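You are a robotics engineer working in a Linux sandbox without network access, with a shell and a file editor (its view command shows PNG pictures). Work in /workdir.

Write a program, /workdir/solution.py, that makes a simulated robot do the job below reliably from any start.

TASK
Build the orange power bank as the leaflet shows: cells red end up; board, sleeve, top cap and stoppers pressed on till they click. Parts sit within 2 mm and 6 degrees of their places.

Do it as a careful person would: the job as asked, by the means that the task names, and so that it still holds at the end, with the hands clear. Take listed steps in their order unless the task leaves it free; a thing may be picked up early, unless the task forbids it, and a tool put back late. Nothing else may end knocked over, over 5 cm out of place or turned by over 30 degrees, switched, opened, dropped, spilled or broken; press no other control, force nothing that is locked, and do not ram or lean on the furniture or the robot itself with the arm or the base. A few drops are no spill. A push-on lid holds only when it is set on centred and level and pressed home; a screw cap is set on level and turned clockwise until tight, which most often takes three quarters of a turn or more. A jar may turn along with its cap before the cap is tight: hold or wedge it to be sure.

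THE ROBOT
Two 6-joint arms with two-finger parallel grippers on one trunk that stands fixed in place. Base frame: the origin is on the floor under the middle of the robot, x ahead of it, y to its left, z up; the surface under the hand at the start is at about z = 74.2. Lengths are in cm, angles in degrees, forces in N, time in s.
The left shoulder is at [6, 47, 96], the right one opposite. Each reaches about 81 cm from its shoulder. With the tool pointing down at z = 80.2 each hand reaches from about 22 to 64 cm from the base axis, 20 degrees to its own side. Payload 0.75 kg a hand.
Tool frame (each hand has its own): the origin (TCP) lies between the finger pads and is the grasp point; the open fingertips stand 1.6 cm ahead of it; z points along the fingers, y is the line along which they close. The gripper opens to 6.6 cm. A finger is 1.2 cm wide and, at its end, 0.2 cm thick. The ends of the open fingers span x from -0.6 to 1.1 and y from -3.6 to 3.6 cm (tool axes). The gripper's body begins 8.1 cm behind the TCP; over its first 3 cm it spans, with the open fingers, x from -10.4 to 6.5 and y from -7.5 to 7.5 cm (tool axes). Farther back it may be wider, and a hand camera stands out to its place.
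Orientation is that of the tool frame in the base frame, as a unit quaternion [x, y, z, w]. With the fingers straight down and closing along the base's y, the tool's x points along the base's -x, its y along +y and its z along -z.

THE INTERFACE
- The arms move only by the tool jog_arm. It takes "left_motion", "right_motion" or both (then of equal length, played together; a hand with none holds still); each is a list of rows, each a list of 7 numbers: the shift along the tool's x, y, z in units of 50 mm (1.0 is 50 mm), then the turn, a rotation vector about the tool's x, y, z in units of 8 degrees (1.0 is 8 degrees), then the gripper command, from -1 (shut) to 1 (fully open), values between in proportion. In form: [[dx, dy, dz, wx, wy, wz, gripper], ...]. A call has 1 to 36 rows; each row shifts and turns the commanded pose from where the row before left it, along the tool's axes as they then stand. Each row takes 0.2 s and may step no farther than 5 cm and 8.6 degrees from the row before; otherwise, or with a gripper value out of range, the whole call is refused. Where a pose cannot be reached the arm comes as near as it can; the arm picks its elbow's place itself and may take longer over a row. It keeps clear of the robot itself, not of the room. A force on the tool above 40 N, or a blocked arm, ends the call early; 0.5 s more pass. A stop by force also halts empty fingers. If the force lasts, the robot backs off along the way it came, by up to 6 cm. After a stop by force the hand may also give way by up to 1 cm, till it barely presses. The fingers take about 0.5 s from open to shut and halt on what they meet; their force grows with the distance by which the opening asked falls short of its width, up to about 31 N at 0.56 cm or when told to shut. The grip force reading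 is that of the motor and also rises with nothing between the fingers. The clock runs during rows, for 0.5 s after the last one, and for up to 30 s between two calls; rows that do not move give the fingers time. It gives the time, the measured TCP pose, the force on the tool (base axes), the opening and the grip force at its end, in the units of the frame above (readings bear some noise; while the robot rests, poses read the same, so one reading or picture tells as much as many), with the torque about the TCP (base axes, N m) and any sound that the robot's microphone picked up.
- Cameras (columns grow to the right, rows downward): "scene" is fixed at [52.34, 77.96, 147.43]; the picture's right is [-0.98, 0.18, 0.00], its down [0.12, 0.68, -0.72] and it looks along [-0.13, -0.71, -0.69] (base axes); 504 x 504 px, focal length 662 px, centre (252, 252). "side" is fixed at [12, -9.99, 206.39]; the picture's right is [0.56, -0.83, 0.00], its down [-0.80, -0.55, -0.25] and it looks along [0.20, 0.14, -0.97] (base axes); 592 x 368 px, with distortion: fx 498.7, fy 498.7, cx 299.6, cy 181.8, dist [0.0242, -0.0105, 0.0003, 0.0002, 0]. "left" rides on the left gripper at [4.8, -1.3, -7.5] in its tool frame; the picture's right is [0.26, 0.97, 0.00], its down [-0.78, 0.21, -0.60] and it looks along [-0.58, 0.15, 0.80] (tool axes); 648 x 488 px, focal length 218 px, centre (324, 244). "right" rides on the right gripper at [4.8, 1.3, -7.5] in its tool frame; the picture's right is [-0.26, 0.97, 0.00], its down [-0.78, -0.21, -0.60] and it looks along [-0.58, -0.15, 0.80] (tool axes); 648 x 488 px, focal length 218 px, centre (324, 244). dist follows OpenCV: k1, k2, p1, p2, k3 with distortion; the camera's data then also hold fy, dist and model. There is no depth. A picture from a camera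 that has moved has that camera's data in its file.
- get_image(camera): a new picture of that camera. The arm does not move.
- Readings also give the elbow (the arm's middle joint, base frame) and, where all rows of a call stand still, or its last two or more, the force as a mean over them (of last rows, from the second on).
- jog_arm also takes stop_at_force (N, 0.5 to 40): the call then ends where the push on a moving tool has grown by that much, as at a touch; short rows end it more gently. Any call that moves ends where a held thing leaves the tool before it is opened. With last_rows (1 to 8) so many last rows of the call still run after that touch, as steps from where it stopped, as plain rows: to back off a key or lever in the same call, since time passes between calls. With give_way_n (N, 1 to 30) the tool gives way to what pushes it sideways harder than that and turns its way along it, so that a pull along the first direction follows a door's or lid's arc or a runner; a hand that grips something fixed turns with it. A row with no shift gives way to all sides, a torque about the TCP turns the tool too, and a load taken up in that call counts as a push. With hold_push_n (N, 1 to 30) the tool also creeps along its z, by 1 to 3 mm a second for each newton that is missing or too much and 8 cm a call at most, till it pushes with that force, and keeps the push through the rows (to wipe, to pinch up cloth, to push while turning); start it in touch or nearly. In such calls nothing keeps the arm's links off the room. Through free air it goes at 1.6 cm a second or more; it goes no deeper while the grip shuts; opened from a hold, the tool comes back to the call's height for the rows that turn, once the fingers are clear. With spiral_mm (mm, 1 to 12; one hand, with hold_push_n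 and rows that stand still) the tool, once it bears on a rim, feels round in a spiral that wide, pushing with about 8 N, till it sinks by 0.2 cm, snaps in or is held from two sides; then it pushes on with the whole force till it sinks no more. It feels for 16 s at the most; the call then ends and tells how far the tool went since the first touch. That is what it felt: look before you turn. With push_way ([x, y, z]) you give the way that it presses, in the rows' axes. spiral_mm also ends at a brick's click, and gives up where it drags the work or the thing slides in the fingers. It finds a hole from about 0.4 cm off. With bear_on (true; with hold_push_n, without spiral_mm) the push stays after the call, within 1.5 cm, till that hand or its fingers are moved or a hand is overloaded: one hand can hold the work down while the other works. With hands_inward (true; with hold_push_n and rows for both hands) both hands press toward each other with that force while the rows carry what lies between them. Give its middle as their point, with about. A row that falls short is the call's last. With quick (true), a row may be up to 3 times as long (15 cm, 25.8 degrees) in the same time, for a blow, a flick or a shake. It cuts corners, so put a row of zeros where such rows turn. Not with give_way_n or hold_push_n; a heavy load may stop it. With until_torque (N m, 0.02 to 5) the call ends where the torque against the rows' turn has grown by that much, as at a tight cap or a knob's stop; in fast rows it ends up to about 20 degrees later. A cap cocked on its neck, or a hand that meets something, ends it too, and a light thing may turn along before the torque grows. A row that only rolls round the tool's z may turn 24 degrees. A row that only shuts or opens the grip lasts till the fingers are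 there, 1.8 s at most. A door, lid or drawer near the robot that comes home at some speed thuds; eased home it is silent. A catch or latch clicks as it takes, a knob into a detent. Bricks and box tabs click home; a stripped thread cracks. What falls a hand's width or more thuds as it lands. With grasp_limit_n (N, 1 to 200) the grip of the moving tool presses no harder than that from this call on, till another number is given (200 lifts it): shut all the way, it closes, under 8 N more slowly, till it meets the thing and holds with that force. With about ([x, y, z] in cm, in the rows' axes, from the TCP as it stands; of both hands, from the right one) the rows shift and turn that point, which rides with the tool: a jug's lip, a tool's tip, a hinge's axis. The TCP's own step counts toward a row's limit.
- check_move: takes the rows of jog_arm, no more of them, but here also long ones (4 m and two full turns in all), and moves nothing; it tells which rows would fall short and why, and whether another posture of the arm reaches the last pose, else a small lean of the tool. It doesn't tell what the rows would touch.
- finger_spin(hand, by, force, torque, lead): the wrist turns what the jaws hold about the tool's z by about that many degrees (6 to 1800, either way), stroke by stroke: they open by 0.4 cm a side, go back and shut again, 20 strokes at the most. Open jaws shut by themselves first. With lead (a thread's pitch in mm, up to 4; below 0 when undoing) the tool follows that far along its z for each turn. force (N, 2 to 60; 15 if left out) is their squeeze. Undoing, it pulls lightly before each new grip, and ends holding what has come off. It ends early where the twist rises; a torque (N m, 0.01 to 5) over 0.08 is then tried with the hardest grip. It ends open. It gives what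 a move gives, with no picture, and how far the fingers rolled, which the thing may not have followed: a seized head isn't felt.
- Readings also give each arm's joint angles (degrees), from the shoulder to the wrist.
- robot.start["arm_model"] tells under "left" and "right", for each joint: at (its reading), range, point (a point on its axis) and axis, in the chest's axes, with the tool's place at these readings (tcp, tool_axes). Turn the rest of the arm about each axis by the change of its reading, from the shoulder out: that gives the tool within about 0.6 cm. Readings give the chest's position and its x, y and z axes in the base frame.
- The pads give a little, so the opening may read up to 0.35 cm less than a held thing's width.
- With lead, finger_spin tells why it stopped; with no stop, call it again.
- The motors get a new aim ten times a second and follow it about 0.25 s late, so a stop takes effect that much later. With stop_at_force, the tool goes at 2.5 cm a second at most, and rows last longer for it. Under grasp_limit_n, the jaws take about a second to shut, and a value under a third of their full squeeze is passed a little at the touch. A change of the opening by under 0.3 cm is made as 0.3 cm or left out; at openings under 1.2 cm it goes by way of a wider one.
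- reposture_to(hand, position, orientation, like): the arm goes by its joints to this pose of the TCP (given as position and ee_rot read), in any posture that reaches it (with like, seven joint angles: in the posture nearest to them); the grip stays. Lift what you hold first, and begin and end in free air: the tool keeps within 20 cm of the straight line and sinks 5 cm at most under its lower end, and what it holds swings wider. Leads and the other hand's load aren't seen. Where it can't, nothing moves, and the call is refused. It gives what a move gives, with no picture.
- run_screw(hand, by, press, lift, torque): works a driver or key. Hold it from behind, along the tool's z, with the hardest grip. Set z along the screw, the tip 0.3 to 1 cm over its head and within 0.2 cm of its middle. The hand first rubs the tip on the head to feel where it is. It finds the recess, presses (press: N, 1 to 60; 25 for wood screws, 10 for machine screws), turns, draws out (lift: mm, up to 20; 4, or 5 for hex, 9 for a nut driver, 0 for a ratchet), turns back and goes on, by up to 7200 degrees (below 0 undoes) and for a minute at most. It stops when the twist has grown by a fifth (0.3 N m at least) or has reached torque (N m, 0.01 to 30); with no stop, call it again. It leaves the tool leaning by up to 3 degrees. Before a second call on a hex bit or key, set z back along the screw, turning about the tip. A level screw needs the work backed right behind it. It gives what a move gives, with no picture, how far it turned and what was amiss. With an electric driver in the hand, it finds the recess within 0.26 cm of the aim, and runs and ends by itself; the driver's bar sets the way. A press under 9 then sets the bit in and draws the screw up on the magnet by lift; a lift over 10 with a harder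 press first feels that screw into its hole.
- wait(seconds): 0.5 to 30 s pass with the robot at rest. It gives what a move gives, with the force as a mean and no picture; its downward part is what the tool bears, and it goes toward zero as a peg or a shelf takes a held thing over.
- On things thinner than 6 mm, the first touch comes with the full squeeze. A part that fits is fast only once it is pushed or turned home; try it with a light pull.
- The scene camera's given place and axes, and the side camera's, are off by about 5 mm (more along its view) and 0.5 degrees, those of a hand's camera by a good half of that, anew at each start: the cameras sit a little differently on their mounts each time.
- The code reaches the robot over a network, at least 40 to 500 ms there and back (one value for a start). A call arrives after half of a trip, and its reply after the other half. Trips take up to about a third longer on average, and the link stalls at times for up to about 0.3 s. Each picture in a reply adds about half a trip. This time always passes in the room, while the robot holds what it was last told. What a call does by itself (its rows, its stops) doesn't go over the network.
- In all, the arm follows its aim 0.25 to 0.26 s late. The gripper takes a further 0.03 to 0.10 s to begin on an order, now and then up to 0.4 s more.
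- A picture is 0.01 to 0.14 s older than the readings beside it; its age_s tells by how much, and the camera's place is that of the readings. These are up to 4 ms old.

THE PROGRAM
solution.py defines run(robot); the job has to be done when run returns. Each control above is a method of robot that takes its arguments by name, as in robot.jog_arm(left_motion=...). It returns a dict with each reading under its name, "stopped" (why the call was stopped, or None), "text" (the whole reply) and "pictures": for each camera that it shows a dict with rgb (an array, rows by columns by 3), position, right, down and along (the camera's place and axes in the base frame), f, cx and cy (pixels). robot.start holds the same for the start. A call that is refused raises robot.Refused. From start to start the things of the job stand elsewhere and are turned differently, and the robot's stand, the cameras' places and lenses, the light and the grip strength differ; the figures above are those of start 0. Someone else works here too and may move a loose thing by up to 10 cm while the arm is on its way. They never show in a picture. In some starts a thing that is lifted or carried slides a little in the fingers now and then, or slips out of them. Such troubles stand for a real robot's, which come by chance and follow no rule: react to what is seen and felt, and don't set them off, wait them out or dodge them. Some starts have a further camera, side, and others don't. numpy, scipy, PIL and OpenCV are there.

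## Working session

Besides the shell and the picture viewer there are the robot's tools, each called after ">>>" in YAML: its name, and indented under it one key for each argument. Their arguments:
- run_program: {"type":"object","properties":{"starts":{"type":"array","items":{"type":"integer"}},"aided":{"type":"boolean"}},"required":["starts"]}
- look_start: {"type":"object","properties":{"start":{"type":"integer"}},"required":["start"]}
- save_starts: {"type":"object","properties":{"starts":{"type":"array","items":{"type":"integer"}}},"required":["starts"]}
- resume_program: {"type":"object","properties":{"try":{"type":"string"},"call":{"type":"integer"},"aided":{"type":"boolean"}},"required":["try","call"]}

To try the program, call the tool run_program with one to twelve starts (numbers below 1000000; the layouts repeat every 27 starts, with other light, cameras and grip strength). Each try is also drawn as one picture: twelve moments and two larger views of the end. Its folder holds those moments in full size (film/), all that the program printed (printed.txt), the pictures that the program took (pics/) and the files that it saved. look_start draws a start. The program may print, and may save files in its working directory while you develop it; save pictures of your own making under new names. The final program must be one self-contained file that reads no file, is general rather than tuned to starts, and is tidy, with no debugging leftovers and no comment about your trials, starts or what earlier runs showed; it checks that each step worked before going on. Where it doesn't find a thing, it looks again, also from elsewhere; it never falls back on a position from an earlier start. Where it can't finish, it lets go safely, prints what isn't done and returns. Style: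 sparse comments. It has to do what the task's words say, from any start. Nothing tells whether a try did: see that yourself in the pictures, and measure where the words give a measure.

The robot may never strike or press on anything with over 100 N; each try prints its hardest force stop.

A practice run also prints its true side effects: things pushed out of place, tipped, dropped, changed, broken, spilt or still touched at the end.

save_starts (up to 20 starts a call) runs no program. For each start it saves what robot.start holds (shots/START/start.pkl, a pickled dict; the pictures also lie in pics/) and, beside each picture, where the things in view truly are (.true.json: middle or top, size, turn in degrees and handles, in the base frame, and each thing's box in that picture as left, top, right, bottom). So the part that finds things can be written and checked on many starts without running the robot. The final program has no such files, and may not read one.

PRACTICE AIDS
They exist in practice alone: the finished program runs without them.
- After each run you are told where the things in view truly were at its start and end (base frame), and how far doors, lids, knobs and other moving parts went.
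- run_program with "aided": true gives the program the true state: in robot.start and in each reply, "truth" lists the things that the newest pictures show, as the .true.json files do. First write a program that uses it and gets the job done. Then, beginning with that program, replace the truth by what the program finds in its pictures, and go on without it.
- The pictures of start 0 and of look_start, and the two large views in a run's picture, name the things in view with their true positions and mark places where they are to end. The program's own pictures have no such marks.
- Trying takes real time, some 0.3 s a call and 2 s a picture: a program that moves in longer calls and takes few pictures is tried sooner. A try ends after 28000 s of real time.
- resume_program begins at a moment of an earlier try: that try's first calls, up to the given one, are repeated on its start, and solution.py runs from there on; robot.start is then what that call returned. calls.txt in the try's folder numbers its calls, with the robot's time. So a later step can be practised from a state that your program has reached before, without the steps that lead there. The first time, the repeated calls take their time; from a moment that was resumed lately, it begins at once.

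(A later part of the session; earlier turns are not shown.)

>>> run_program:
  starts: [306,308,309,312,313,315,316,317,319,299,303,297]
  aided: true

```text
start 306: the program ran to its end; ended at 914 s after 515 calls; force stops 0; side effects: none; picture: runs/043_start306/film.png
truly, at the start (base frame, cm): cell carrier middle [35.0, 24.9, 75.4], turned -171.0 degrees; lithium cell middle [33.8, 39.0, 77.4], turned 94.0 degrees; lithium cell middle [53.0, 24.1, 77.4], turned -75.0 degrees; lithium cell middle [50.4, 31.1, 77.4], turned 77.0 degrees; lithium cell middle [34.3, 34.0, 77.4], turned -108.0 degrees; lithium cell middle [27.1, 21.3, 77.4], turned 103.0 degrees; lithium cell middle [31.5, 8.5, 77.4], turned 42.0 degrees; contact frame middle [51.9, 7.3, 74.8], turned 38.0 degrees; charger board middle [52.5, -2.4, 75.0], turned 170.0 degrees; case sleeve middle [39.5, -2.3, 76.8], turned -40.0 degrees; top cap middle [58.9, 40.8, 74.6], turned -81.0 degrees; dust stopper middle [53.9, 19.0, 74.8], turned -10.0 degrees; dust stopper middle [23.7, 34.4, 74.8], turned 16.0 degrees; upper cover middle [28.5, -14.0, 74.7], turned -90.0 degrees; back shell middle [45.5, -14.5, 75.1], turned -90.0 degrees; lower cover middle [28.5, -24.0, 74.7], turned -90.0 degrees
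truly, at the end (base frame, cm): cell carrier middle [33.9, 23.4, 75.4], turned 165.0 degrees; lithium cell middle [35.7, 21.8, 77.9], turned 48.0 degrees; lithium cell middle [33.6, 22.4, 77.9], turned -117.0 degrees; lithium cell middle [34.1, 24.5, 77.9], turned 61.0 degrees; lithium cell middle [31.5, 22.9, 77.9], turned -26.0 degrees; lithium cell middle [36.3, 23.9, 77.9], turned 158.0 degrees; contact frame middle [33.9, 23.4, 81.3], turned 165.0 degrees; charger board middle [33.9, 23.4, 82.5], turned 165.0 degrees; case sleeve middle [33.9, 23.4, 79.1], turned 165.0 degrees; top cap middle [33.9, 23.4, 83.4], turned 165.0 degrees; dust stopper middle [31.9, 23.9, 84.0], turned -15.0 degrees; dust stopper middle [35.8, 22.9, 84.0], turned -15.0 degrees; speaker box middle [28.5, -37.0, 75.2], turned -90.0 degrees; camera window middle [28.0, -31.0, 75.1], turned -90.0 degrees; lower cover middle [28.5, -24.0, 74.7], turned -90.0 degrees; flex cable middle [40.0, -24.0, 74.8], turned -90.0 degrees
The power bank is built.
END calls 515 t 913.7 cpu 124

start 308: the program ran to its end; ended at 1013 s after 639 calls; force stops 0; side effects: none; picture: runs/043_start308/film.png
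truly, at the start (base frame, cm): cell carrier middle [55.5, 18.1, 75.4], turned -15.0 degrees; lithium cell middle [58.3, 46.4, 77.4], turned 176.0 degrees; lithium cell middle [63.2, 22.9, 77.4], turned -109.0 degrees; lithium cell middle [59.7, 28.6, 77.4], turned 40.0 degrees; lithium cell middle [41.3, 44.3, 77.4], turned -51.0 degrees; lithium cell middle [31.4, 25.7, 77.4], turned 143.0 degrees; lithium cell middle [35.8, 18.4, 77.4], turned 22.0 degrees; contact frame middle [40.2, 25.8, 74.8], turned -53.0 degrees; charger board middle [33.1, 8.9, 75.0], turned 81.0 degrees; case sleeve middle [55.0, 0.0, 76.8], turned -5.0 degrees; top cap middle [30.5, 18.9, 74.7], turned 90.0 degrees; dust stopper middle [38.7, 14.8, 74.8], turned 87.0 degrees; dust stopper middle [42.4, 12.7, 74.8], turned 3.0 degrees; upper cover middle [33.5, -9.0, 74.7], turned -90.0 degrees; lower cover middle [33.5, -19.0, 74.7], turned -90.0 degrees; back shell middle [50.5, -9.5, 75.1], turned -90.0 degrees
truly, at the end (base frame, cm): cell carrier middle [39.3, 35.4, 75.4], turned -1.0 degrees; lithium cell middle [41.5, 36.4, 77.9], turned -11.0 degrees; lithium cell middle [37.1, 36.5, 77.9], turned -47.0 degrees; lithium cell middle [37.0, 34.4, 77.9], turned -33.0 degrees; lithium cell middle [41.5, 34.3, 77.9], turned -175.0 degrees; lithium cell middle [39.2, 34.3, 77.9], turned 50.0 degrees; contact frame middle [39.2, 35.4, 81.3], turned -1.0 degrees; charger board middle [39.2, 35.4, 82.5], turned -1.0 degrees; case sleeve middle [39.3, 35.4, 79.0], turned 179.0 degrees; top cap middle [39.3, 35.4, 83.4], turned 179.0 degrees; dust stopper middle [37.3, 35.4, 84.0], turned -3.0 degrees; dust stopper middle [41.3, 35.4, 84.0], turned -1.0 degrees; speaker box middle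 [33.5, -32.0, 75.2], turned -90.0 degrees; camera window middle [33.0, -26.0, 75.1], turned -90.0 degrees; lower cover middle [33.5, -19.0, 74.7], turned -90.0 degrees
The power bank is built.
END calls 639 t 1013.1 cpu 108

start 309: the program ran to its end; ended at 700 s after 456 calls; force stops 0; side effects: none; picture: runs/043_start309/film.png
truly, at the start (base frame, cm): cell carrier middle [50.9, 15.5, 75.4], turned 19.0 degrees; lithium cell middle [56.2, 47.7, 77.4], turned -75.0 degrees; lithium cell middle [63.1, 21.4, 77.4], turned -39.0 degrees; lithium cell middle [49.8, 25.5, 77.4], turned 115.0 degrees; lithium cell middle [37.7, 39.8, 77.4], turned 160.0 degrees; lithium cell middle [31.3, 37.4, 77.4], turned 42.0 degrees; lithium cell middle [41.7, 19.3, 77.4], turned -9.0 degrees; contact frame middle [52.0, 3.9, 74.8], turned -85.0 degrees; charger board middle [38.9, 10.4, 75.0], turned -80.0 degrees; case sleeve middle [61.1, 5.8, 76.8], turned -90.0 degrees; top cap middle [46.4, 48.8, 74.7], turned 89.0 degrees; dust stopper middle [37.7, -2.7, 74.8], turned -139.0 degrees; dust stopper middle [44.7, 1.8, 74.8], turned 173.0 degrees; upper cover middle [33.5, -9.0, 74.7], turned -90.0 degrees; lower cover middle [33.5, -19.0, 74.7], turned -90.0 degrees; back shell middle [50.5, -9.5, 75.1], turned -90.0 degrees
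truly, at the end (base frame, cm): cell carrier middle [38.7, 29.4, 75.4], turned -2.0 degrees; lithium cell middle [36.5, 28.3, 77.9], turned -78.0 degrees; lithium cell middle [40.9, 28.2, 77.9], turned 33.0 degrees; lithium cell middle [36.6, 30.5, 77.9], turned 143.0 degrees; lithium cell middle [40.9, 30.4, 77.9], turned 174.0 degrees; lithium cell middle [38.7, 28.3, 77.9], turned -35.0 degrees; lithium cell middle [38.7, 30.5, 77.9], turned -4.0 degrees; contact frame middle [38.7, 29.4, 81.3], turned 178.0 degrees; charger board middle [38.7, 29.4, 82.5], turned 178.0 degrees; case sleeve middle [38.7, 29.4, 79.1], turned -2.0 degrees; top cap middle [38.7, 29.4, 83.4], turned 178.0 degrees; dust stopper middle [36.7, 29.4, 84.0], turned 174.0 degrees; dust stopper middle [40.7, 29.3, 84.0], turned 179.0 degrees; speaker box middle [33.5, -32.0, 75.2], turned -90.0 degrees; camera window middle [33.0, -26.0, 75.1], turned -90.0 degrees; lower cover middle [33.5, -19.0, 74.7], turned -90.0 degrees
The power bank is built.
END calls 456 t 699.9 cpu 109

start 312: the program ran to its end; ended at 837 s after 488 calls; force stops 0; side effects: none; picture: runs/043_start312/film.png
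truly, at the start (base frame, cm): cell carrier middle [32.7, 8.7, 75.4], turned 60.0 degrees; lithium cell middle [48.8, 43.7, 77.4], turned 73.0 degrees; lithium cell middle [52.4, 35.3, 77.4], turned 110.0 degrees; lithium cell middle [42.0, -2.9, 77.4], turned 166.0 degrees; lithium cell middle [34.8, 43.0, 77.4], turned -24.0 degrees; lithium cell middle [36.0, 34.5, 77.4], turned 70.0 degrees; lithium cell middle [37.1, 20.5, 77.4], turned 58.0 degrees; contact frame middle [20.9, -0.6, 74.8], turned -169.0 degrees; charger board middle [48.8, 23.4, 75.0], turned 144.0 degrees; case sleeve middle [47.3, 3.3, 76.8], turned -95.0 degrees; top cap middle [22.7, 32.6, 74.7], turned -66.0 degrees; dust stopper middle [41.3, 20.5, 74.8], turned 45.0 degrees; dust stopper middle [33.1, 26.8, 74.8], turned 34.0 degrees; back shell middle [40.5, -9.5, 75.1], turned -90.0 degrees; upper cover middle [23.5, -9.0, 74.7], turned -90.0 degrees; flex cable middle [35.0, -19.0, 74.8], turned -90.0 degrees
truly, at the end (base frame, cm): cell carrier middle [46.3, 15.3, 75.4], turned 136.0 degrees; lithium cell middle [44.0, 16.1, 77.9], turned 31.0 degrees; lithium cell middle [48.7, 14.5, 77.9], turned 112.0 degrees; lithium cell middle [45.5, 17.6, 77.9], turned 152.0 degrees; lithium cell middle [47.1, 16.1, 77.9], turned 20.0 degrees; lithium cell middle [47.2, 13.0, 77.9], turned 46.0 degrees; lithium cell middle [45.6, 14.5, 77.9], turned 55.0 degrees; contact frame middle [46.3, 15.3, 81.3], turned 136.0 degrees; charger board middle [46.3, 15.3, 82.5], turned -45.0 degrees; case sleeve middle [46.3, 15.3, 79.1], turned 136.0 degrees; top cap middle [46.3, 15.3, 83.4], turned -44.0 degrees; dust stopper middle [44.9, 16.7, 84.0], turned 135.0 degrees; dust stopper middle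 [47.8, 13.9, 84.0], turned 136.0 degrees; speaker box middle [23.5, -32.0, 75.2], turned -90.0 degrees; camera window middle [23.0, -26.0, 75.1], turned -90.0 degrees; lower cover middle [23.5, -19.0, 74.7], turned -90.0 degrees
The power bank is built.
END calls 488 t 836.5 cpu 106

start 313: the program ran to its end; ended at 1191 s after 503 calls; force stops 0; side effects: none; picture: runs/043_start313/film.png
truly, at the start (base frame, cm): cell carrier middle [38.7, 18.1, 75.4], turned 60.0 degrees; lithium cell middle [54.6, 28.7, 77.4], turned 137.0 degrees; lithium cell middle [45.8, 21.0, 77.4], turned -129.0 degrees; lithium cell middle [48.3, 9.2, 77.4], turned -73.0 degrees; lithium cell middle [43.7, 38.1, 77.4], turned -119.0 degrees; lithium cell middle [31.2, 29.8, 77.4], turned 3.0 degrees; lithium cell middle [45.9, -3.1, 77.4], turned -143.0 degrees; contact frame middle [54.8, 19.5, 74.8], turned 5.0 degrees; charger board middle [29.9, 22.1, 75.0], turned 15.0 degrees; case sleeve middle [55.0, -3.1, 76.8], turned -151.0 degrees; top cap middle [32.5, 39.8, 74.7], turned -177.0 degrees; dust stopper middle [33.9, 11.2, 74.8], turned 111.0 degrees; dust stopper middle [42.1, 1.9, 74.8], turned -36.0 degrees; upper cover middle [28.5, -14.0, 74.7], turned -90.0 degrees; lower cover middle [28.5, -24.0, 74.7], turned -90.0 degrees; back shell middle [45.5, -14.5, 75.1], turned -90.0 degrees
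truly, at the end (base frame, cm): cell carrier middle [26.1, 5.4, 75.4], turned 137.0 degrees; lithium cell middle [26.8, 6.2, 77.9], turned 171.0 degrees; lithium cell middle [23.7, 6.1, 77.9], turned -144.0 degrees; lithium cell middle [28.4, 4.7, 77.9], turned 150.0 degrees; lithium cell middle [27.0, 3.1, 77.9], turned -145.0 degrees; lithium cell middle [25.2, 7.7, 77.9], turned -86.0 degrees; contact frame middle [26.1, 5.4, 81.3], turned -43.0 degrees; charger board middle [26.1, 5.4, 82.5], turned -43.0 degrees; case sleeve middle [26.1, 5.4, 79.1], turned 137.0 degrees; top cap middle [26.1, 5.4, 83.4], turned 137.0 degrees; dust stopper middle [27.5, 4.0, 84.0], turned -43.0 degrees; dust stopper middle [24.6, 6.7, 84.0], turned -43.0 degrees; speaker box middle [28.5, -37.0, 75.2], turned -90.0 degrees; camera window middle [28.0, -31.0, 75.1], turned -90.0 degrees; lower cover middle [28.5, -24.0, 74.7], turned -90.0 degrees; board cleaner bottle middle [15.0, 71.3, 103.4], turned 0.0 degrees
The power bank is built.
END calls 503 t 1190.8 cpu 246

start 315: the program ran to its end; ended at 931 s after 518 calls; force stops 0; side effects: none; picture: runs/043_start315/film.png
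truly, at the start (base frame, cm): cell carrier middle [54.4, 20.0, 75.4], turned -36.0 degrees; lithium cell middle [43.4, 43.2, 77.4], turned 60.0 degrees; lithium cell middle [54.4, 34.7, 77.4], turned 58.0 degrees; lithium cell middle [44.9, 0.5, 77.4], turned 3.0 degrees; lithium cell middle [34.9, 47.1, 77.4], turned 6.0 degrees; lithium cell middle [26.4, 41.6, 77.4], turned 134.0 degrees; lithium cell middle [40.4, 24.2, 77.4], turned -109.0 degrees; contact frame middle [25.7, 8.9, 74.8], turned 68.0 degrees; charger board middle [31.8, 22.1, 75.7], turned -5.0 degrees; case sleeve middle [38.1, 9.9, 76.8], turned 22.0 degrees; top cap middle [34.1, 34.9, 74.7], turned -107.0 degrees; dust stopper middle [32.4, 0.7, 74.8], turned 90.0 degrees; dust stopper middle [50.2, 6.4, 74.8], turned -103.0 degrees; upper cover middle [28.5, -9.0, 74.7], turned -90.0 degrees; back shell middle [45.5, -9.5, 75.1], turned -90.0 degrees; flex cable middle [40.0, -19.0, 74.8], turned -90.0 degrees
truly, at the end (base frame, cm): cell carrier middle [44.2, 18.6, 75.4], turned 179.0 degrees; lithium cell middle [44.2, 19.7, 77.9], turned 36.0 degrees; lithium cell middle [46.4, 19.6, 77.9], turned 130.0 degrees; lithium cell middle [46.4, 17.4, 77.9], turned 78.0 degrees; lithium cell middle [42.0, 17.4, 77.9], turned -35.0 degrees; lithium cell middle [44.2, 17.5, 77.9], turned 58.0 degrees; lithium cell middle [42.0, 19.7, 77.9], turned 104.0 degrees; contact frame middle [44.2, 18.6, 81.3], turned 180.0 degrees; charger board middle [44.2, 18.6, 82.5], turned 0.0 degrees; case sleeve middle [44.2, 18.6, 79.1], turned 179.0 degrees; top cap middle [44.2, 18.6, 83.4], turned -1.0 degrees; dust stopper middle [42.2, 18.6, 84.0], turned 179.0 degrees; dust stopper middle [46.2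, 18.5, 84.0], turned 0.0 degrees; speaker box middle [28.5, -32.0, 75.2], turned -90.0 degrees; camera window middle [28.0, -26.0, 75.1], turned -90.0 degrees; lower cover middle [28.5, -19.0, 74.7], turned -90.0 degrees
The power bank is built.
END calls 518 t 930.7 cpu 112

start 316: the program ran to its end; ended at 779 s after 474 calls; force stops 0; side effects: none; picture: runs/043_start316/film.png
truly, at the start (base frame, cm): cell carrier middle [40.9, 18.7, 75.4], turned 175.0 degrees; lithium cell middle [43.5, 39.7, 77.4], turned 118.0 degrees; lithium cell middle [47.0, 29.5, 77.4], turned -50.0 degrees; lithium cell middle [58.3, 21.6, 77.4], turned 135.0 degrees; lithium cell middle [28.7, 42.5, 77.4], turned 44.0 degrees; lithium cell middle [32.4, 26.0, 77.4], turned 148.0 degrees; lithium cell middle [28.1, 17.2, 77.4], turned 124.0 degrees; contact frame middle [41.2, -5.2, 74.8], turned -98.0 degrees; charger board middle [37.9, 4.2, 75.0], turned -82.0 degrees; case sleeve middle [51.1, -0.9, 76.8], turned 86.0 degrees; top cap middle [54.6, 31.5, 74.7], turned 6.0 degrees; dust stopper middle [30.1, 22.2, 74.8], turned -52.0 degrees; dust stopper middle [52.3, 25.2, 74.8], turned -102.0 degrees; upper cover middle [28.5, -14.0, 74.7], turned -90.0 degrees; back shell middle [45.5, -14.5, 75.1], turned -90.0 degrees; lower cover middle [28.5, -24.0, 74.7], turned -90.0 degrees
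truly, at the end (base frame, cm): cell carrier middle [41.3, 18.3, 75.4], turned 177.0 degrees; lithium cell middle [41.3, 19.4, 77.9], turned -127.0 degrees; lithium cell middle [43.4, 17.1, 77.9], turned -37.0 degrees; lithium cell middle [43.5, 19.3, 77.9], turned -14.0 degrees; lithium cell middle [39.1, 19.5, 77.9], turned -106.0 degrees; lithium cell middle [41.2, 17.2, 77.9], turned 148.0 degrees; lithium cell middle [39.0, 17.4, 77.9], turned -15.0 degrees; contact frame middle [41.2, 18.3, 81.3], turned -3.0 degrees; charger board middle [41.2, 18.3, 82.5], turned 176.0 degrees; case sleeve middle [41.3, 18.3, 79.1], turned 177.0 degrees; top cap middle [41.3, 18.3, 83.4], turned -3.0 degrees; dust stopper middle [39.3, 18.4, 84.0], turned 177.0 degrees; dust stopper middle [43.3, 18.2, 84.0], turned 177.0 degrees; speaker box middle [28.5, -37.0, 75.2], turned -90.0 degrees; camera window middle [28.0, -31.0, 75.1], turned -90.0 degrees; board cleaner bottle middle [15.0, 71.3, 103.4], turned 0.0 degrees
The power bank is built.
END calls 474 t 779.1 cpu 106

start 317: the program ran to its end; ended at 781 s after 437 calls; force stops 0; side effects: none; picture: runs/043_start317/film.png
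truly, at the start (base frame, cm): cell carrier middle [37.9, 17.4, 75.4], turned 165.0 degrees; lithium cell middle [53.1, 33.8, 77.4], turned -33.0 degrees; lithium cell middle [47.0, 29.5, 77.4], turned -50.0 degrees; lithium cell middle [41.7, 8.3, 77.4], turned 118.0 degrees; lithium cell middle [37.7, 31.9, 77.4], turned -108.0 degrees; lithium cell middle [36.9, 24.4, 77.4], turned 43.0 degrees; lithium cell middle [32.3, 4.3, 77.4], turned 126.0 degrees; contact frame middle [54.3, 18.6, 74.8], turned -56.0 degrees; charger board middle [42.6, -1.7, 75.0], turned -165.0 degrees; case sleeve middle [50.9, 6.6, 76.8], turned 179.0 degrees; top cap middle [29.2, 39.2, 74.7], turned -131.0 degrees; dust stopper middle [27.1, 26.8, 74.8], turned -16.0 degrees; dust stopper middle [34.2, -1.0, 74.8], turned 87.0 degrees; upper cover middle [28.5, -14.0, 74.7], turned -90.0 degrees; lower cover middle [28.5, -24.0, 74.7], turned -90.0 degrees; back shell middle [45.5, -14.5, 75.1], turned -90.0 degrees
truly, at the end (base frame, cm): cell carrier middle [26.8, 5.2, 75.4], turned 148.0 degrees; lithium cell middle [24.4, 5.5, 77.9], turned 113.0 degrees; lithium cell middle [27.4, 6.1, 77.9], turned -132.0 degrees; lithium cell middle [25.5, 7.3, 77.9], turned 134.0 degrees; lithium cell middle [28.1, 3.1, 77.9], turned 48.0 degrees; lithium cell middle [29.3, 5.0, 77.9], turned 89.0 degrees; contact frame middle [26.8, 5.2, 81.3], turned -32.0 degrees; charger board middle [26.8, 5.2, 82.5], turned 147.0 degrees; case sleeve middle [26.8, 5.2, 79.1], turned -32.0 degrees; top cap middle [26.8, 5.2, 83.4], turned 148.0 degrees; dust stopper middle [28.5, 4.1, 84.0], turned -32.0 degrees; dust stopper middle [25.1, 6.3, 84.0], turned 148.0 degrees; speaker box middle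 [28.5, -37.0, 75.2], turned -90.0 degrees; camera window middle [28.0, -31.0, 75.1], turned -90.0 degrees; lower cover middle [28.5, -24.0, 74.7], turned -90.0 degrees; board cleaner bottle middle [15.0, 71.3, 103.4], turned 0.0 degrees
The power bank is built.
END calls 437 t 781.0 cpu 116

start 319: the program ran to its end; ended at 1143 s after 670 calls; force stops 0; side effects: none; picture: runs/043_start319/film.png
truly, at the start (base frame, cm): cell carrier middle [45.6, 7.3, 75.4], turned 7.0 degrees; lithium cell middle [48.0, 33.6, 77.4], turned -46.0 degrees; lithium cell middle [61.7, 33.3, 77.4], turned 147.0 degrees; lithium cell middle [49.8, 15.0, 77.4], turned -92.0 degrees; lithium cell middle [41.6, 41.6, 77.4], turned -27.0 degrees; lithium cell middle [54.7, 39.9, 77.4], turned 114.0 degrees; lithium cell middle [48.0, 28.4, 77.4], turned -76.0 degrees; contact frame middle [60.3, -4.5, 74.8], turned -20.0 degrees; charger board middle [56.1, 16.6, 75.0], turned 98.0 degrees; case sleeve middle [59.0, 5.1, 76.8], turned 59.0 degrees; top cap middle [39.6, 24.1, 74.7], turned 36.0 degrees; dust stopper middle [63.8, 15.9, 74.8], turned 62.0 degrees; dust stopper middle [48.3, -6.0, 74.8], turned -122.0 degrees; upper cover middle [38.5, -14.0, 74.7], turned -90.0 degrees; lower cover middle [38.5, -24.0, 74.7], turned -90.0 degrees; back shell middle [55.5, -14.5, 75.1], turned -90.0 degrees
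truly, at the end (base frame, cm): cell carrier middle [41.8, 34.7, 75.4], turned 148.0 degrees; lithium cell middle [39.3, 35.0, 77.9], turned -66.0 degrees; lithium cell middle [42.4, 35.7, 77.9], turned -75.0 degrees; lithium cell middle [44.2, 34.5, 77.9], turned -162.0 degrees; lithium cell middle [40.5, 36.8, 77.9], turned 62.0 degrees; lithium cell middle [43.1, 32.6, 77.9], turned -69.0 degrees; contact frame middle [41.8, 34.7, 81.3], turned 148.0 degrees; case sleeve middle [41.8, 34.7, 79.1], turned -32.0 degrees; top cap middle [41.8, 34.7, 83.4], turned -33.0 degrees; dust stopper middle [43.5, 33.6, 84.0], turned 150.0 degrees; dust stopper middle [40.1, 35.8, 84.0], turned -33.0 degrees; board cleaner cap middle [25.0, 71.3, 111.6], turned 0.0 degrees; board cleaner bottle middle [25.0, 71.3, 103.4], turned 0.0 degrees; speaker box middle [38.5, -37.0, 75.2], turned -90.0 degrees; camera window middle [38.0, -31.0, 75.1], turned -90.0 degrees; lower cover middle [38.5, -24.0, 74.7], turned -90.0 degrees
The power bank is built.
END calls 670 t 1143.2 cpu 168

start 299: the program ran to its end; ended at 886 s after 509 calls; force stops 0; side effects: none; picture: runs/043_start299/film.png
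truly, at the start (base frame, cm): cell carrier middle [50.7, 20.3, 75.4], turned -93.0 degrees; lithium cell middle [61.0, 40.4, 77.4], turned -6.0 degrees; lithium cell middle [59.8, 35.0, 77.4], turned -157.0 degrees; lithium cell middle [61.8, 25.4, 77.4], turned -96.0 degrees; lithium cell middle [49.5, 51.3, 74.9], turned 2.0 degrees; lithium cell middle [33.4, 45.9, 77.4], turned 78.0 degrees; lithium cell middle [42.8, 15.4, 77.4], turned 11.0 degrees; contact frame middle [33.8, 27.5, 74.8], turned -63.0 degrees; charger board middle [62.2, 17.0, 75.0], turned -151.0 degrees; case sleeve middle [54.9, 1.6, 76.8], turned -77.0 degrees; top cap middle [36.1, 39.4, 74.7], turned -23.0 degrees; dust stopper middle [54.9, 43.8, 74.8], turned -125.0 degrees; dust stopper middle [43.8, 20.5, 74.8], turned 59.0 degrees; upper cover middle [33.5, -9.0, 74.7], turned -90.0 degrees; back shell middle [50.5, -9.5, 75.1], turned -90.0 degrees; lower cover middle [33.5, -19.0, 74.7], turned -90.0 degrees
truly, at the end (base frame, cm): cell carrier middle [31.3, 11.5, 75.4], turned -74.0 degrees; lithium cell middle [29.7, 13.3, 77.9], turned -63.0 degrees; lithium cell middle [30.8, 9.1, 77.9], turned 139.0 degrees; lithium cell middle [33.0, 9.7, 77.9], turned 178.0 degrees; lithium cell middle [31.8, 13.9, 77.9], turned 117.0 degrees; lithium cell middle [32.4, 11.8, 77.9], turned 123.0 degrees; lithium cell middle [30.3, 11.2, 77.9], turned -4.0 degrees; contact frame middle [31.3, 11.5, 81.3], turned -74.0 degrees; charger board middle [31.3, 11.5, 82.5], turned 107.0 degrees; case sleeve middle [31.3, 11.5, 79.0], turned -74.0 degrees; top cap middle [31.3, 11.5, 83.4], turned -74.0 degrees; dust stopper middle [30.8, 13.5, 84.0], turned 106.0 degrees; dust stopper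 middle [31.9, 9.6, 84.0], turned 103.0 degrees; speaker box middle [33.5, -32.0, 75.2], turned -90.0 degrees; camera window middle [33.0, -26.0, 75.1], turned -90.0 degrees; lower cover middle [33.5, -19.0, 74.7], turned -90.0 degrees
The power bank is built.
END calls 509 t 885.5 cpu 101

start 303: the program ran to its end; ended at 912 s after 554 calls; force stops 0; side effects: none; picture: runs/043_start303/film.png
truly, at the start (base frame, cm): cell carrier middle [45.9, 17.2, 75.4], turned -125.0 degrees; lithium cell middle [61.4, 46.5, 74.9], turned 178.0 degrees; lithium cell middle [54.2, 19.2, 77.4], turned -70.0 degrees; lithium cell middle [49.1, 4.3, 77.4], turned -38.0 degrees; lithium cell middle [35.2, 26.5, 77.4], turned 27.0 degrees; lithium cell middle [36.8, 22.0, 77.4], turned 106.0 degrees; lithium cell middle [30.7, 22.7, 77.4], turned 177.0 degrees; contact frame middle [42.4, 1.8, 74.8], turned -73.0 degrees; charger board middle [42.6, -6.7, 75.0], turned -155.0 degrees; case sleeve middle [57.3, 2.9, 76.8], turned 89.0 degrees; top cap middle [38.2, 34.2, 74.7], turned -176.0 degrees; dust stopper middle [29.1, 2.5, 74.8], turned -42.0 degrees; dust stopper middle [57.5, 14.1, 74.8], turned -80.0 degrees; upper cover middle [33.5, -14.0, 74.7], turned -90.0 degrees; back shell middle [50.5, -14.5, 75.1], turned -90.0 degrees; lower cover middle [33.5, -24.0, 74.7], turned -90.0 degrees
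truly, at the end (base frame, cm): cell carrier middle [43.2, 15.9, 75.4], turned -61.0 degrees; lithium cell middle [43.1, 18.4, 77.9], turned -1.0 degrees; lithium cell middle [41.2, 17.3, 77.9], turned -95.0 degrees; lithium cell middle [45.2, 14.5, 77.9], turned -85.0 degrees; lithium cell middle [43.3, 13.5, 77.9], turned -4.0 degrees; lithium cell middle [42.2, 15.4, 77.9], turned 93.0 degrees; lithium cell middle [44.1, 16.4, 77.9], turned -117.0 degrees; contact frame middle [43.2, 15.9, 81.3], turned -61.0 degrees; charger board middle [43.2, 15.9, 82.5], turned -61.0 degrees; case sleeve middle [43.2, 15.9, 79.1], turned 119.0 degrees; top cap middle [43.2, 15.9, 83.4], turned 119.0 degrees; dust stopper middle [44.2, 14.2, 84.0], turned -61.0 degrees; dust stopper middle [42.2, 17.7, 84.0], turned -58.0 degrees; speaker box middle [33.5, -37.0, 75.2], turned -90.0 degrees; camera window middle [33.0, -31.0, 75.1], turned -90.0 degrees; board cleaner bottle middle [20.0, 71.3, 103.4], turned 0.0 degrees
The power bank is built.
END calls 554 t 911.7 cpu 104

start 297: the program ran to its end; ended at 1503 s after 1040 calls; force stops 0; side effects: none; picture: runs/043_start297/film.png
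truly, at the start (base frame, cm): cell carrier middle [31.9, -4.6, 75.4], turned 33.0 degrees; lithium cell middle [55.4, 36.9, 77.4], turned 174.0 degrees; lithium cell middle [55.4, 26.3, 77.4], turned 161.0 degrees; lithium cell middle [55.2, 20.2, 77.4], turned 93.0 degrees; lithium cell middle [46.3, 39.5, 77.4], turned 140.0 degrees; lithium cell middle [30.8, 27.9, 77.4], turned 52.0 degrees; lithium cell middle [42.0, 20.9, 77.4], turned -39.0 degrees; contact frame middle [50.4, -1.7, 74.8], turned -148.0 degrees; charger board middle [28.3, 10.8, 75.5], turned -25.0 degrees; case sleeve middle [54.3, 9.3, 76.8], turned 95.0 degrees; top cap middle [42.5, 9.8, 74.7], turned 162.0 degrees; dust stopper middle [41.7, -3.8, 74.8], turned 25.0 degrees; dust stopper middle [56.0, 16.1, 74.8], turned -92.0 degrees; upper cover middle [28.5, -14.0, 74.7], turned -90.0 degrees; lower cover middle [28.5, -24.0, 74.7], turned -90.0 degrees; back shell middle [45.5, -14.5, 75.1], turned -90.0 degrees
truly, at the end (base frame, cm): cell carrier middle [26.2, 4.6, 75.4], turned 148.0 degrees; lithium cell middle [26.9, 5.6, 77.9], turned -44.0 degrees; lithium cell middle [25.0, 6.7, 77.9], turned 69.0 degrees; lithium cell middle [28.7, 4.4, 77.9], turned -44.0 degrees; lithium cell middle [23.8, 4.8, 77.9], turned -43.0 degrees; lithium cell middle [25.7, 3.7, 77.9], turned -5.0 degrees; lithium cell middle [27.5, 2.5, 77.9], turned -33.0 degrees; contact frame middle [26.2, 4.6, 81.3], turned -32.0 degrees; charger board middle [26.2, 4.6, 82.5], turned 148.0 degrees; case sleeve middle [26.3, 4.6, 79.0], turned 148.0 degrees; top cap middle [42.5, 9.8, 74.7], turned 162.0 degrees; dust stopper middle [41.7, -3.8, 74.8], turned 25.0 degrees; dust stopper middle [56.0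, 16.1, 74.8], turned -92.0 degrees; speaker box middle [28.5, -37.0, 75.2], turned -90.0 degrees; camera window middle [28.0, -31.0, 75.1], turned -90.0 degrees; lower cover middle [28.5, -24.0, 74.7], turned -90.0 degrees
Stopped: the arm was stopped on its way. Not done: sleeve, top cap, stopper 1, stopper 2.
END calls 1040 t 1503.4 cpu 147
```

```bash
cd /workdir; grep -nE "==|!!|TEXT|####" runs/043_start297/log.txt | grep -v "heard: snap" | sed -E 's/\s+/ /g' | cut -c1-230 | awk '{k=$0; sub(/^[0-9]+:/,"",k); if(k==p){n++; next}; if(n) print "   (x" n ")"; n=0; p=k; print}' | tail -50 | head -60
```

```text
34:#### done 0 call 49 t 118.0
36:== restage carrier left 15.8 [32.26 -4.75 74.2 ] -> [26. 5.75 74.2 ] [0. 0. 1.] lean 0 skew 0
40: TEXT stopped in row 5 (left hand): the held thing left the tool; the commanded pose is now the measured one
41:!! carrier the carrier did not come up with the hand
57:== restage carrier left 15.8 [32.16 -5.03 74.23] -> [26. 5.75 74.2 ] [0. 0. 1.] lean 0 skew 0
66:#### done 1 call 92 t 201.1
67:== cell 1 0.8 [31.25 27.79 74.2 ] lean 0 1.8 0.0
81:#### done 2 call 115 t 231.2
82:== cell 2 1.4 [42.46 20.78 74.2 ] lean 0 1.8 0.0
96:#### done 3 call 137 t 269.6
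97:== cell 3 1.9 [55.91 26.1 74.2 ] lean 0 1.8 0.0
101:!! cell 3 the fingers missed the cell
114:== cell 3 2.0 [46.82 39.42 74.2 ] lean 0 1.8 0.0
128:#### done 4 call 184 t 363.6
129:== cell 4 2.1 [55.92 36.8 74.2 ] lean 0 1.8 0.0
143:#### done 5 call 207 t 404.6
144:== cell 5 4.5 [55.68 19.98 74.19] lean 12 1.8 0.0
162:#### done 6 call 243 t 465.3
163:== cell 6 4.3 [55.95 26.11 74.18] lean 6 1.8 0.0
181:#### done 7 call 284 t 523.4
182:== restage frame right 18.8 [50.83 -1.86 74.21] -> [39.5 1.25 74.2 ] [0. 0. 1.] lean 18 skew 0
   (x1)
192:== contact frame 3.5 [39.46 1.12 74.23] lean 6 4.7 0.0
209:#### done 8 call 370 t 657.3
210:== board 3.0 [28.79 10.64 74.78] lean 0 4.7 0.0
227:#### done 9 call 401 t 699.5
228:== restage sleeve left 35.6 [50.46 8.73 76.81] -> [31.63 22.55 76.8 ] [0. 1. 0.] lean 32 skew 0
236:== restage sleeve left 13.8 [31.62 22.42 76.84] -> [30.5 26.75 74.2 ] [0. 0. 1.] lean 45 skew 0
244:== sleeve 3.6 [30.47 26.74 74.27] lean 0 5.2 0.0
249: TEXT stopped in row 12 (left hand): the held thing left the tool; the commanded pose is now the measured one
250:!! sleeve the arm was stopped on its way
260:== restage sleeve left 38.7 [31.86 10.33 82.97] -> [31.63 22.55 76.8 ] [ 0. -1. 0.] lean 58 skew 0
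268:== restage sleeve left 13.8 [31.87 22.68 76.83] -> [30.5 26.75 74.2 ] [0. 0. 1.] lean 45 skew 0
276:== sleeve 3.6 [30.31 26.85 74.29] lean 0 5.2 0.0
306:== sleeve 4.1 [26.11 5.21 74.81] lean 0 5.2 0.0
335:== sleeve 4.1 [26.2 5.12 74.8 ] lean 0 5.2 0.0
365:== sleeve 4.1 [26.19 5. 74.8 ] lean 0 5.2 0.0
393:== sleeve 4.1 [26.32 4.91 74.8 ] lean 0 5.2 0.0
421:== sleeve 4.0 [26.54 4.74 74.73] lean 0 5.2 0.0
452:== sleeve 4.0 [26.57 4.57 74.81] lean 0 5.2 0.0
480:== sleeve 4.0 [26.6 4.56 74.8 ] lean 0 5.2 0.0
502:== sleeve 3.7 [26.21 3.94 76.62] lean 0 5.2 0.0
```

```bash
cd /workdir && for d in runs/043*; do echo "--- $d"; grep -E "!!|TEXT [^h]|== shove" $d/log.txt | sed -E 's/; the commanded pose.*//; s/\s+/ /g' | cut -c1-130 | head -6; done
```

```text
--- runs/043_start297
 TEXT stopped in row 5 (left hand): the held thing left the tool
!! carrier the carrier did not come up with the hand
!! cell 3 the fingers missed the cell
 TEXT stopped in row 12 (left hand): the held thing left the tool
!! sleeve the arm was stopped on its way
--- runs/043_start299
--- runs/043_start303
--- runs/043_start306
--- runs/043_start308
!! sleeve the fingers missed the sleeve
--- runs/043_start309
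--- runs/043_start312
--- runs/043_start313
 TEXT stopped in row 14 (left hand): the held thing left the tool
!! top cap the arm was stopped on its way
--- runs/043_start315
 TEXT stopped in row 4 (left hand): the held thing left the tool
!! cell 6 the arm was stopped on its way
--- runs/043_start316
--- runs/043_start317
--- runs/043_start319
== shove frame right 24.2 [60.56 -3.27 74.8 ] [-9.12 7.65 0. ] lean 24
== shove frame right 24.0 [60.56 -3.27 74.8 ] [-9.12 7.65 0. ] lean 24
== shove frame right 24.3 [60.72 -2.67 74.88] [-9.12 7.65 0. ] lean 24
== shove frame right 26.1 [60.91 -2.27 74.89] [ 3.45 -5.98 0. ] lean 24
```

```bash
cd /workdir && sed -n '209,365p' runs/043_start297/log.txt | grep -vE "there\?" | sed -E 's/ bias.*//; s/\s+/ /g' | cut -c1-130; sed -n '495,530p' runs/043_start297/log.txt | grep -vE "there\?" | sed -E 's/ bias.*//; s/\s+/ /g' | cut -c1-130
```

```text
#### done 8 call 370 t 657.3
== board 3.0 [28.79 10.64 74.78] lean 0 4.7 0.0
 see board #94 [ 0.03 -0.03 -0.01] [0.1 0.2 0.2] 0.78 118
 grip [ 0.05 -0.05 -0.03] [ 0.05 -0.14 0.07] 4.51 32.9
 [ 0.1 0.05 -0.22 -0.09 -0.13 0.02]]
 held board #95 [ 0.02 0.03 -0.09] [-0.5 0.3 -0.1] 0.85 73
 held board #96 [ 0. -0.01 -0.02] [ 0.2 0.1 -0.1] 0.87 73
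 stack stack #96 [ 0.07 -0.01 0.02] [-0. 0. -0.] 0.81 192
 above [ 0.05 -0.08 -0.01]
 enter [ 0.07 -0.09 0.24] [-3.6 8.1 4.7]
 lower [ 0.19 -0.1 0.13] [-0.4 -2.5 10.5]
 held board #97 [0.01 0.02 0.04] [0. 0.1 0.1] 0.74 73
 seen [ 0.12 -0.16 0.16 -0.18 -0.01 0.18]
 push 6 [ 0.2 -2.3 15.1] [-0.03 0.02 -0.04] 0.43 False
 push 12 [ 0.9 -2.7 18.4] [-0.06 0.08 -0.06] 0.40 False
 TEXT heard: snap
 push 18 [-0.7 1.1 22.5] [-0.03 0.18 -0.15] 0.31 True
 placed board #98 [ 0.01 -0.03 0. ] [-0. -0. 0.2] 0.88 132
#### done 9 call 401 t 699.5
== restage sleeve left 35.6 [50.46 8.73 76.81] -> [31.63 22.55 76.8 ] [0. 1. 0.] lean 32 skew 0
 see sleeve #99 [0.02 0.02 0.08] [0.2 0.1 0.1] 0.97 76
 grip [-0.04 -0.03 -0.01] [0.06 0.04 0.02] 0.13 33.3
 [ 0.11 -0.11 -0.49 -0.05 -0.03 -0.05]]
 held sleeve #100 [ 0.05 -0.03 0.02] [ 0.2 -0. -0.2] 0.85 42
 put (array([31.63, 22.55, 76.8 ]), array([0., 1., 0.]))
 held sleeve #101 [-0. -0. 0.] [-0. -0. 0.] 0.83 43
 see sleeve #102 [-0.02 0. 0.04] [-0.1 0.1 0.2] 0.96 67
== restage sleeve left 13.8 [31.62 22.42 76.84] -> [30.5 26.75 74.2 ] [0. 0. 1.] lean 45 skew 0
 see sleeve #103 [ 0.04 -0.06 0.08] [ 0.3 -0.2 -0. ] 0.91 110
 grip [-0.07 -0.09 -0.01] [ 0. 0.09 -0.28] 0.13 33.3
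 [-0.11 0.09 -0.3 -0.04 -0.02 -0.03]]
 held sleeve #104 [-0.01 0.02 0.04] [-0. -0.1 -0.1] 0.89 84
 put (array([30.5 , 26.75, 74.2 ]), array([0., 0., 1.]))
 held sleeve #105 [ 0.18 0.16 -0.06] [ 2.6 -2.7 -0.1] 0.97 85
 see sleeve #106 [-0.05 0.03 0.07] [ 0.2 0.1 -0.1] 0.98 111
== sleeve 3.6 [30.47 26.74 74.27] lean 0 5.2 0.0
 see sleeve #107 [0.06 0.03 0.07] [ 0.2 -0.1 0.3] 0.93 121
 grip [ 0.05 0.03 -0.01] [0.17 0.06 0.03] 5.1 32.9
 [ 0.02 0.33 -0.45 -0.02 0.02 -0.12]]
 held sleeve #108 [-0.02 0.01 -0.01] [-0.4 0.3 -0.1] 0.91 116
 TEXT stopped in row 12 (left hand): the held thing left the tool; the commanded pose is now the measured one
!! sleeve the arm was stopped on its way
 at call 458
 hint sleeve [28.68 6.43 78.55] [0. 0. 1.] 0.26 328
 lettering -982 [0. 0. 1.]
 hint sleeve [31.84 10.33 78.62] [0. 0. 1.] 0.90 439
 lettering -429 [0. 0. 1.]
== restage sleeve left 38.7 [31.86 10.33 82.97] -> [31.63 22.55 76.8 ] [ 0. -1. 0.] lean 58 skew 0
 see sleeve #114 [ 0.05 -0.02 0.04] [-0.1 -0.2 -0.2] 0.95 66
 grip [0.02 0.01 0.04] [ 0.18 -0.02 0.06] 0.13 32.7
 [ 0.02 0.24 -0.5 0.14 -0.03 -0. ]]
 held sleeve #115 [ 0.03 -0. -0.1 ] [-0.8 -0.1 -0.4] 0.79 54
 put (array([31.63, 22.55, 76.8 ]), array([ 0., -1., 0.]))
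 held sleeve #116 [-0.01 -0.02 -0.04] [-0.2 -0.2 0. ] 0.93 54
 see sleeve #117 [0.02 0.08 0.03] [-0.1 0.3 0.2] 0.89 67
== restage sleeve left 13.8 [31.87 22.68 76.83] -> [30.5 26.75 74.2 ] [0. 0. 1.] lean 45 skew 0
 see sleeve #118 [ 0.06 -0.08 0.08] [ 0.4 -0.4 -0.1] 0.91 113
 grip [ 0.15 -0.01 0.13] [ 0.04 0.09 -0.7 ] 0.13 33.0
 [ 0.21 0.33 -0.16 0.15 0.04 -0.01]]
 held sleeve #119 [-0. 0.01 0. ] [-0.1 -0.1 -0.1] 0.90 85
 put (array([30.5 , 26.75, 74.2 ]), array([0., 0., 1.]))
 held sleeve #120 [ 0.01 -0.01 0.01] [-0.1 -0.1 -0.1] 0.96 85
 see sleeve #121 [-0.07 0.03 0.09] [ 0.1 0. -0.1] 0.97 108
== sleeve 3.6 [30.31 26.85 74.29] lean 0 5.2 0.0
 see sleeve #122 [0.04 0.03 0.06] [0.2 0.1 0.4] 0.93 120
 grip [ 0.08 0.04 -0.03] [-0.01 0.02 0.08] 5.1 33.3
 [ 0.22 0.25 -0.4 0.07 0.08 -0.04]]
 held sleeve #123 [ 0.02 -0.02 -0.01] [-0.3 0. -0.2] 0.90 116
 held sleeve #124 [-0.01 0. 0. ] [-0. 0.1 -0. ] 0.93 116
 stack stack #124 [ 0.02 -0.03 0.01] [-0. -0. -1.5] 0.80 237
 above [-0.01 -0.02 -0.06]
 enter [-0.01 -0.02 0.07] [-3.2 6.8 0.3]
 lower [-0.04 -0.01 0.2 ] [-0.5 0.7 8.4]
 held sleeve #125 [-0.07 0.08 0.04] [1.4 1.3 0.2] 0.87 83
 seen [-0.21 0.19 0.25 1.86 1.78 0.05]
 push 6 [-1.3 3.5 14.1] [ 0.02 -0.06 -0.05] 0.50 False
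 push 12 [-0.6 0.2 22.2] [-0.11 0.05 -0.18] 0.37 False
 push 18 [-0.8 1.9 25.7] [-0.11 0.06 -0.19] 0.36 False
 push 20 [-1.4 4.8 25.1] [-0.09 0.03 -0.19] 0.36 False
 push 23 [-2. 4.8 26.6] [-0.09 0.03 -0.18] 0.37 False
 placed sleeve #126 [-0.14 0.02 0.1 ] [0.3 0.1 0.1] 0.92 80
 push 6 [ 0.9 -3.7 16.8] [ 0.02 -0. -0.01] 0.38 False
 push 12 [ 0.8 -2. 23. ] [ 0.02 -0.02 -0.01] 0.38 False
 push 17 [ 2.3 -5.1 26.6] [ 0.02 -0.01 -0.01] 0.38 False
 pushed 0.09 [ 1.2 -4.4 2. ] False
 placed sleeve #127 [-0.07 -0. 0.18] [ 0.2 -0.1 0. ] 0.84 77
 push 6 [-1.2 2.3 13.9] [ 0.01 -0.01 -0.01] 0.39 False
 push 12 [ 1.6 -3. 18.8] [ 0.04 -0.01 -0.04] 0.37 False
 push 18 [ 0.9 -1.2 23.6] [ 0.04 0.01 -0.02] 0.39 False
 push 24 [-0.3 1.5 30.1] [ 0.04 0.02 -0.02] 0.38 False
 push 29 [ 0.6 -1.2 36.1] [ 0.05 0. -0.03] 0.37 False
 pushed 0.09 [ 0.6 -0.8 -1. ] False
 placed sleeve #128 [-0.08 -0.12 0.11] [-0.3 0.5 -0.1] 0.89 77
== sleeve 4.1 [26.11 5.21 74.81] lean 0 5.2 0.0
 see sleeve #129 [0. 0.01 0.01] [ 0.3 -0.2 0.1] 0.90 84
 grip [0.04 0.06 0.03] [-0.2 -0.04 0.2 ] 5.1 33.0
 [ 0.09 0.1 -0.63 0.04 0.01 0.02]]
 held sleeve #130 [-0.02 0.03 -0.03] [ 0.2 0.1 -0. ] 0.92 81
 held sleeve #131 [0.01 0. 0. ] [ 0. -0.2 0.1] 0.93 116
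 stack stack #131 [-0.06 -0.05 0.01] [-0. -0. 0.2] 0.80 250
 above [-0.03 -0.02 -0.07]
 enter [-0.05 0.05 0.01] [-3.5 6.9 -0.9]
 lower [-0.04 0.06 0.13] [ 1.4 -1. 6.2]
 held sleeve #132 [-0. -0.01 -0.01] [-0.1 0.1 -0.1] 0.88 81
 seen [-0.01 0.05 0.12 0.4 0.36 -0.26]
 push 6 [ 0.8 -2.2 10.7] [ 0.01 -0. -0.02] 0.40 False
 push 12 [ 0.6 0.3 16.9] [ 0.02 -0.03 -0.01] 0.41 False
 push 18 [ 1.8 -3.1 24.8] [ 0.03 -0.01 -0.03] 0.39 False
 push 21 [ 0.1 -0.6 28.5] [ 0.05 -0.03 -0.05] 0.38 False
 placed sleeve #133 [-0. -0.07 0.1 ] [ 0.3 0.3 -0.2] 0.93 83
 push 6 [-0.4 -0.1 15.1] [ 0.01 0. -0.01] 0.38 False
 push 12 [-1.5 3. 20.1] [ 0.02 -0. -0. ] 0.38 False
 push 18 [-1.5 6. 25.4] [ 0.03 0. -0. ] 0.38 False
 push 21 [-1. 1.9 30.2] [ 0.06 -0.03 -0. ] 0.39 False
 pushed 0.10 [-1.3 4.1 0.6] False
 placed sleeve #134 [ 0.04 -0.14 0.18] [ 0.1 0.1 -0.4] 0.84 79
 push 6 [-2.8 3.9 14. ] [0.02 0.01 0. ] 0.39 False
 push 12 [ 2. -4. 20.9] [ 0.02 0.02 -0.02] 0.37 False
 push 18 [ 2.3 -5.2 28. ] [ 0.03 -0.01 -0.02] 0.37 False
 push 24 [ 3. -5.4 34.7] [ 0.03 0.01 -0.03] 0.36 False
 pushed 0.09 [ 1.7 -3.6 2.2] False
 placed sleeve #135 [ 0.06 -0.18 0.1 ] [ 0. 0.3 -0.3] 0.87 79
== sleeve 4.1 [26.2 5.12 74.8 ] lean 0 5.2 0.0
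 see sleeve #136 [-0.02 0. 0.01] [ 0.2 -0. 0.1] 0.93 82
 grip [-0.07 -0.04 0.1 ] [0.07 0.23 0.02] 5.1 33.1
 [ 0.13 0.07 -0.38 -0.01 -0.07 -0.01]]
 held sleeve #137 [ 0.01 0. -0. ] [-0.1 0. 0. ] 0.91 94
 held sleeve #138 [0.02 0.02 0.01] [ 0.3 -0.3 0. ] 0.94 117
 stack stack #138 [ 0.06 -0.12 0. ] [-0. -0. -0.3] 0.73 241
 above [-0.02 -0.09 -0.05]
 enter [-0.04 0.16 -0.12] [-3.3 7.9 -1.2]
 lower [-0.02 0. 0.12] [-0.3 -1.4 7. ]
 held sleeve #139 [ 0. -0. -0.] [-0. 0. -0.1] 0.89 82
 seen [-0.02 0.01 0.11 0.63 0.5 -0.1 ]
 push 6 [-0.3 0.9 14.5] [-0. -0.01 -0.01] 0.40 False
 push 12 [-1. 4.5 18.6] [ 0.01 0.01 -0.02] 0.39 False
 push 18 [-0.7 0.8 24.3] [ 0.02 0.02 -0.02] 0.40 False
 push 22 [ 1.1 -3.6 31.8] [ 0.05 0.04 -0.02] 0.40 False
 placed sleeve #140 [-0.07 -0.06 0.09] [ 0.3 0.2 -0.1] 0.92 80
 push 6 [-0.5 -0.1 14.9] [ 0.01 -0.01 -0.02] 0.38 False
 push 12 [ 0. -1.1 19.2] [-0. 0.01 0. ] 0.40 False
 push 18 [-1.4 2. 23.8] [0.01 0.02 0. ] 0.40 False
 push 22 [ 1.2 -2.2 32.4] [ 0.02 0.01 -0.01] 0.39 False
 pushed 0.11 [ 3.4 -5.5 1.3] False
 placed sleeve #141 [-0.04 -0.1 0.03] [-0.5 0.5 -0.1] 0.85 76
 push 6 [-0.8 0.8 16.6] [ 0.01 -0.02 -0.02] 0.38 False
 push 12 [ 1.7 -2.9 22.4] [ 0.05 -0.03 -0.02] 0.38 False
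 push 18 [ 1.4 -1.7 28.9] [ 0.06 -0.04 -0.03] 0.37 False
 push 24 [-0.2 3. 33.1] [ 0.07 -0.05 -0.04] 0.35 False
 push 26 [-1.1 2.6 35.5] [ 0.06 -0.06 -0.04] 0.36 False
 pushed 0.06 [0.2 0.1 4.1] False
 placed sleeve #142 [-0.01 -0.16 0.1 ] [-0.1 0.4 -0.2] 0.88 77
== sleeve 4.1 [26.19 5. 74.8 ] lean 0 5.2 0.0
 seen [-0.26 -0.02 2.07 1.29 0.54 -0.08]
 push 6 [ 0. -2.3 1. ] [-0. 0.01 0.03] 2.40 False
 push 12 [ 1.5 -3.3 8.6] [-0. 0.02 -0.01] 2.37 False
 push 18 [ 0.4 -1.5 14.7] [-0.12 0.16 -0.08] 2.29 False
 push 24 [ 2.4 -4.6 20.3] [-0.12 0.15 -0.09] 2.28 False
 push 30 [ 2.6 -6.1 28.3] [-0.09 0.13 -0.1 ] 2.27 False
 placed sleeve #177 [-0.59 -0.37 1.92] [-1.7 -1.9 -0.1] 0.83 93
== sleeve 3.7 [26.21 3.94 76.62] lean 0 5.2 0.0
 see sleeve #178 [-0. 0.06 0.06] [ 1. 0.5 -0. ] 0.79 100
 grip [ 0.06 0.02 -0.07] [-0.2 -0.01 0.13] 5.14 33.2
 [-0.02 -0.2 -0.22 0.02 -0.03 -0.03]]
 held sleeve #179 [-0.02 0.06 0. ] [ 1.2 -0.1 -0.2] 0.78 96
 held sleeve #180 [ 0.08 0.07 -0.01] [ 1.2 -1.3 0. ] 0.94 117
 stack stack #180 [ 0. 0.04 -0. ] [ 0. -0. -0.1] 0.77 244
 above [ 0.06 -0.05 0.12]
 enter [-0.02 0.11 -0.11] [-2.9 6.3 0.1]
 lower [-0.1 0.04 0.13] [ 1.9 -3. -0.6]
 held sleeve #181 [ 0.01 -0. -0. ] [-0.2 -0.1 0.1] 0.87 81
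 seen [-0.05 0.07 0.12 0.52 0.23 0.23]
 push 6 [-0.6 1.5 3.6] [ 0.06 -0.08 -0.02] 0.40 False
 push 12 [ 2.3 -3.7 7.6] [ 0.06 -0.07 -0.03] 0.39 False
 push 18 [ 1.4 -3.4 14.7] [ 0.06 -0.06 -0.03] 0.39 False
 push 24 [ 1.3 -3.2 21.6] [ 0.07 -0.03 -0.03] 0.39 False
 push 30 [ 1.9 -3.8 27.3] [ 0.08 -0.01 -0.02] 0.40 False
 placed sleeve #182 [-0.02 0.04 0.1 ] [0.1 0.3 0.2] 0.95 75
```

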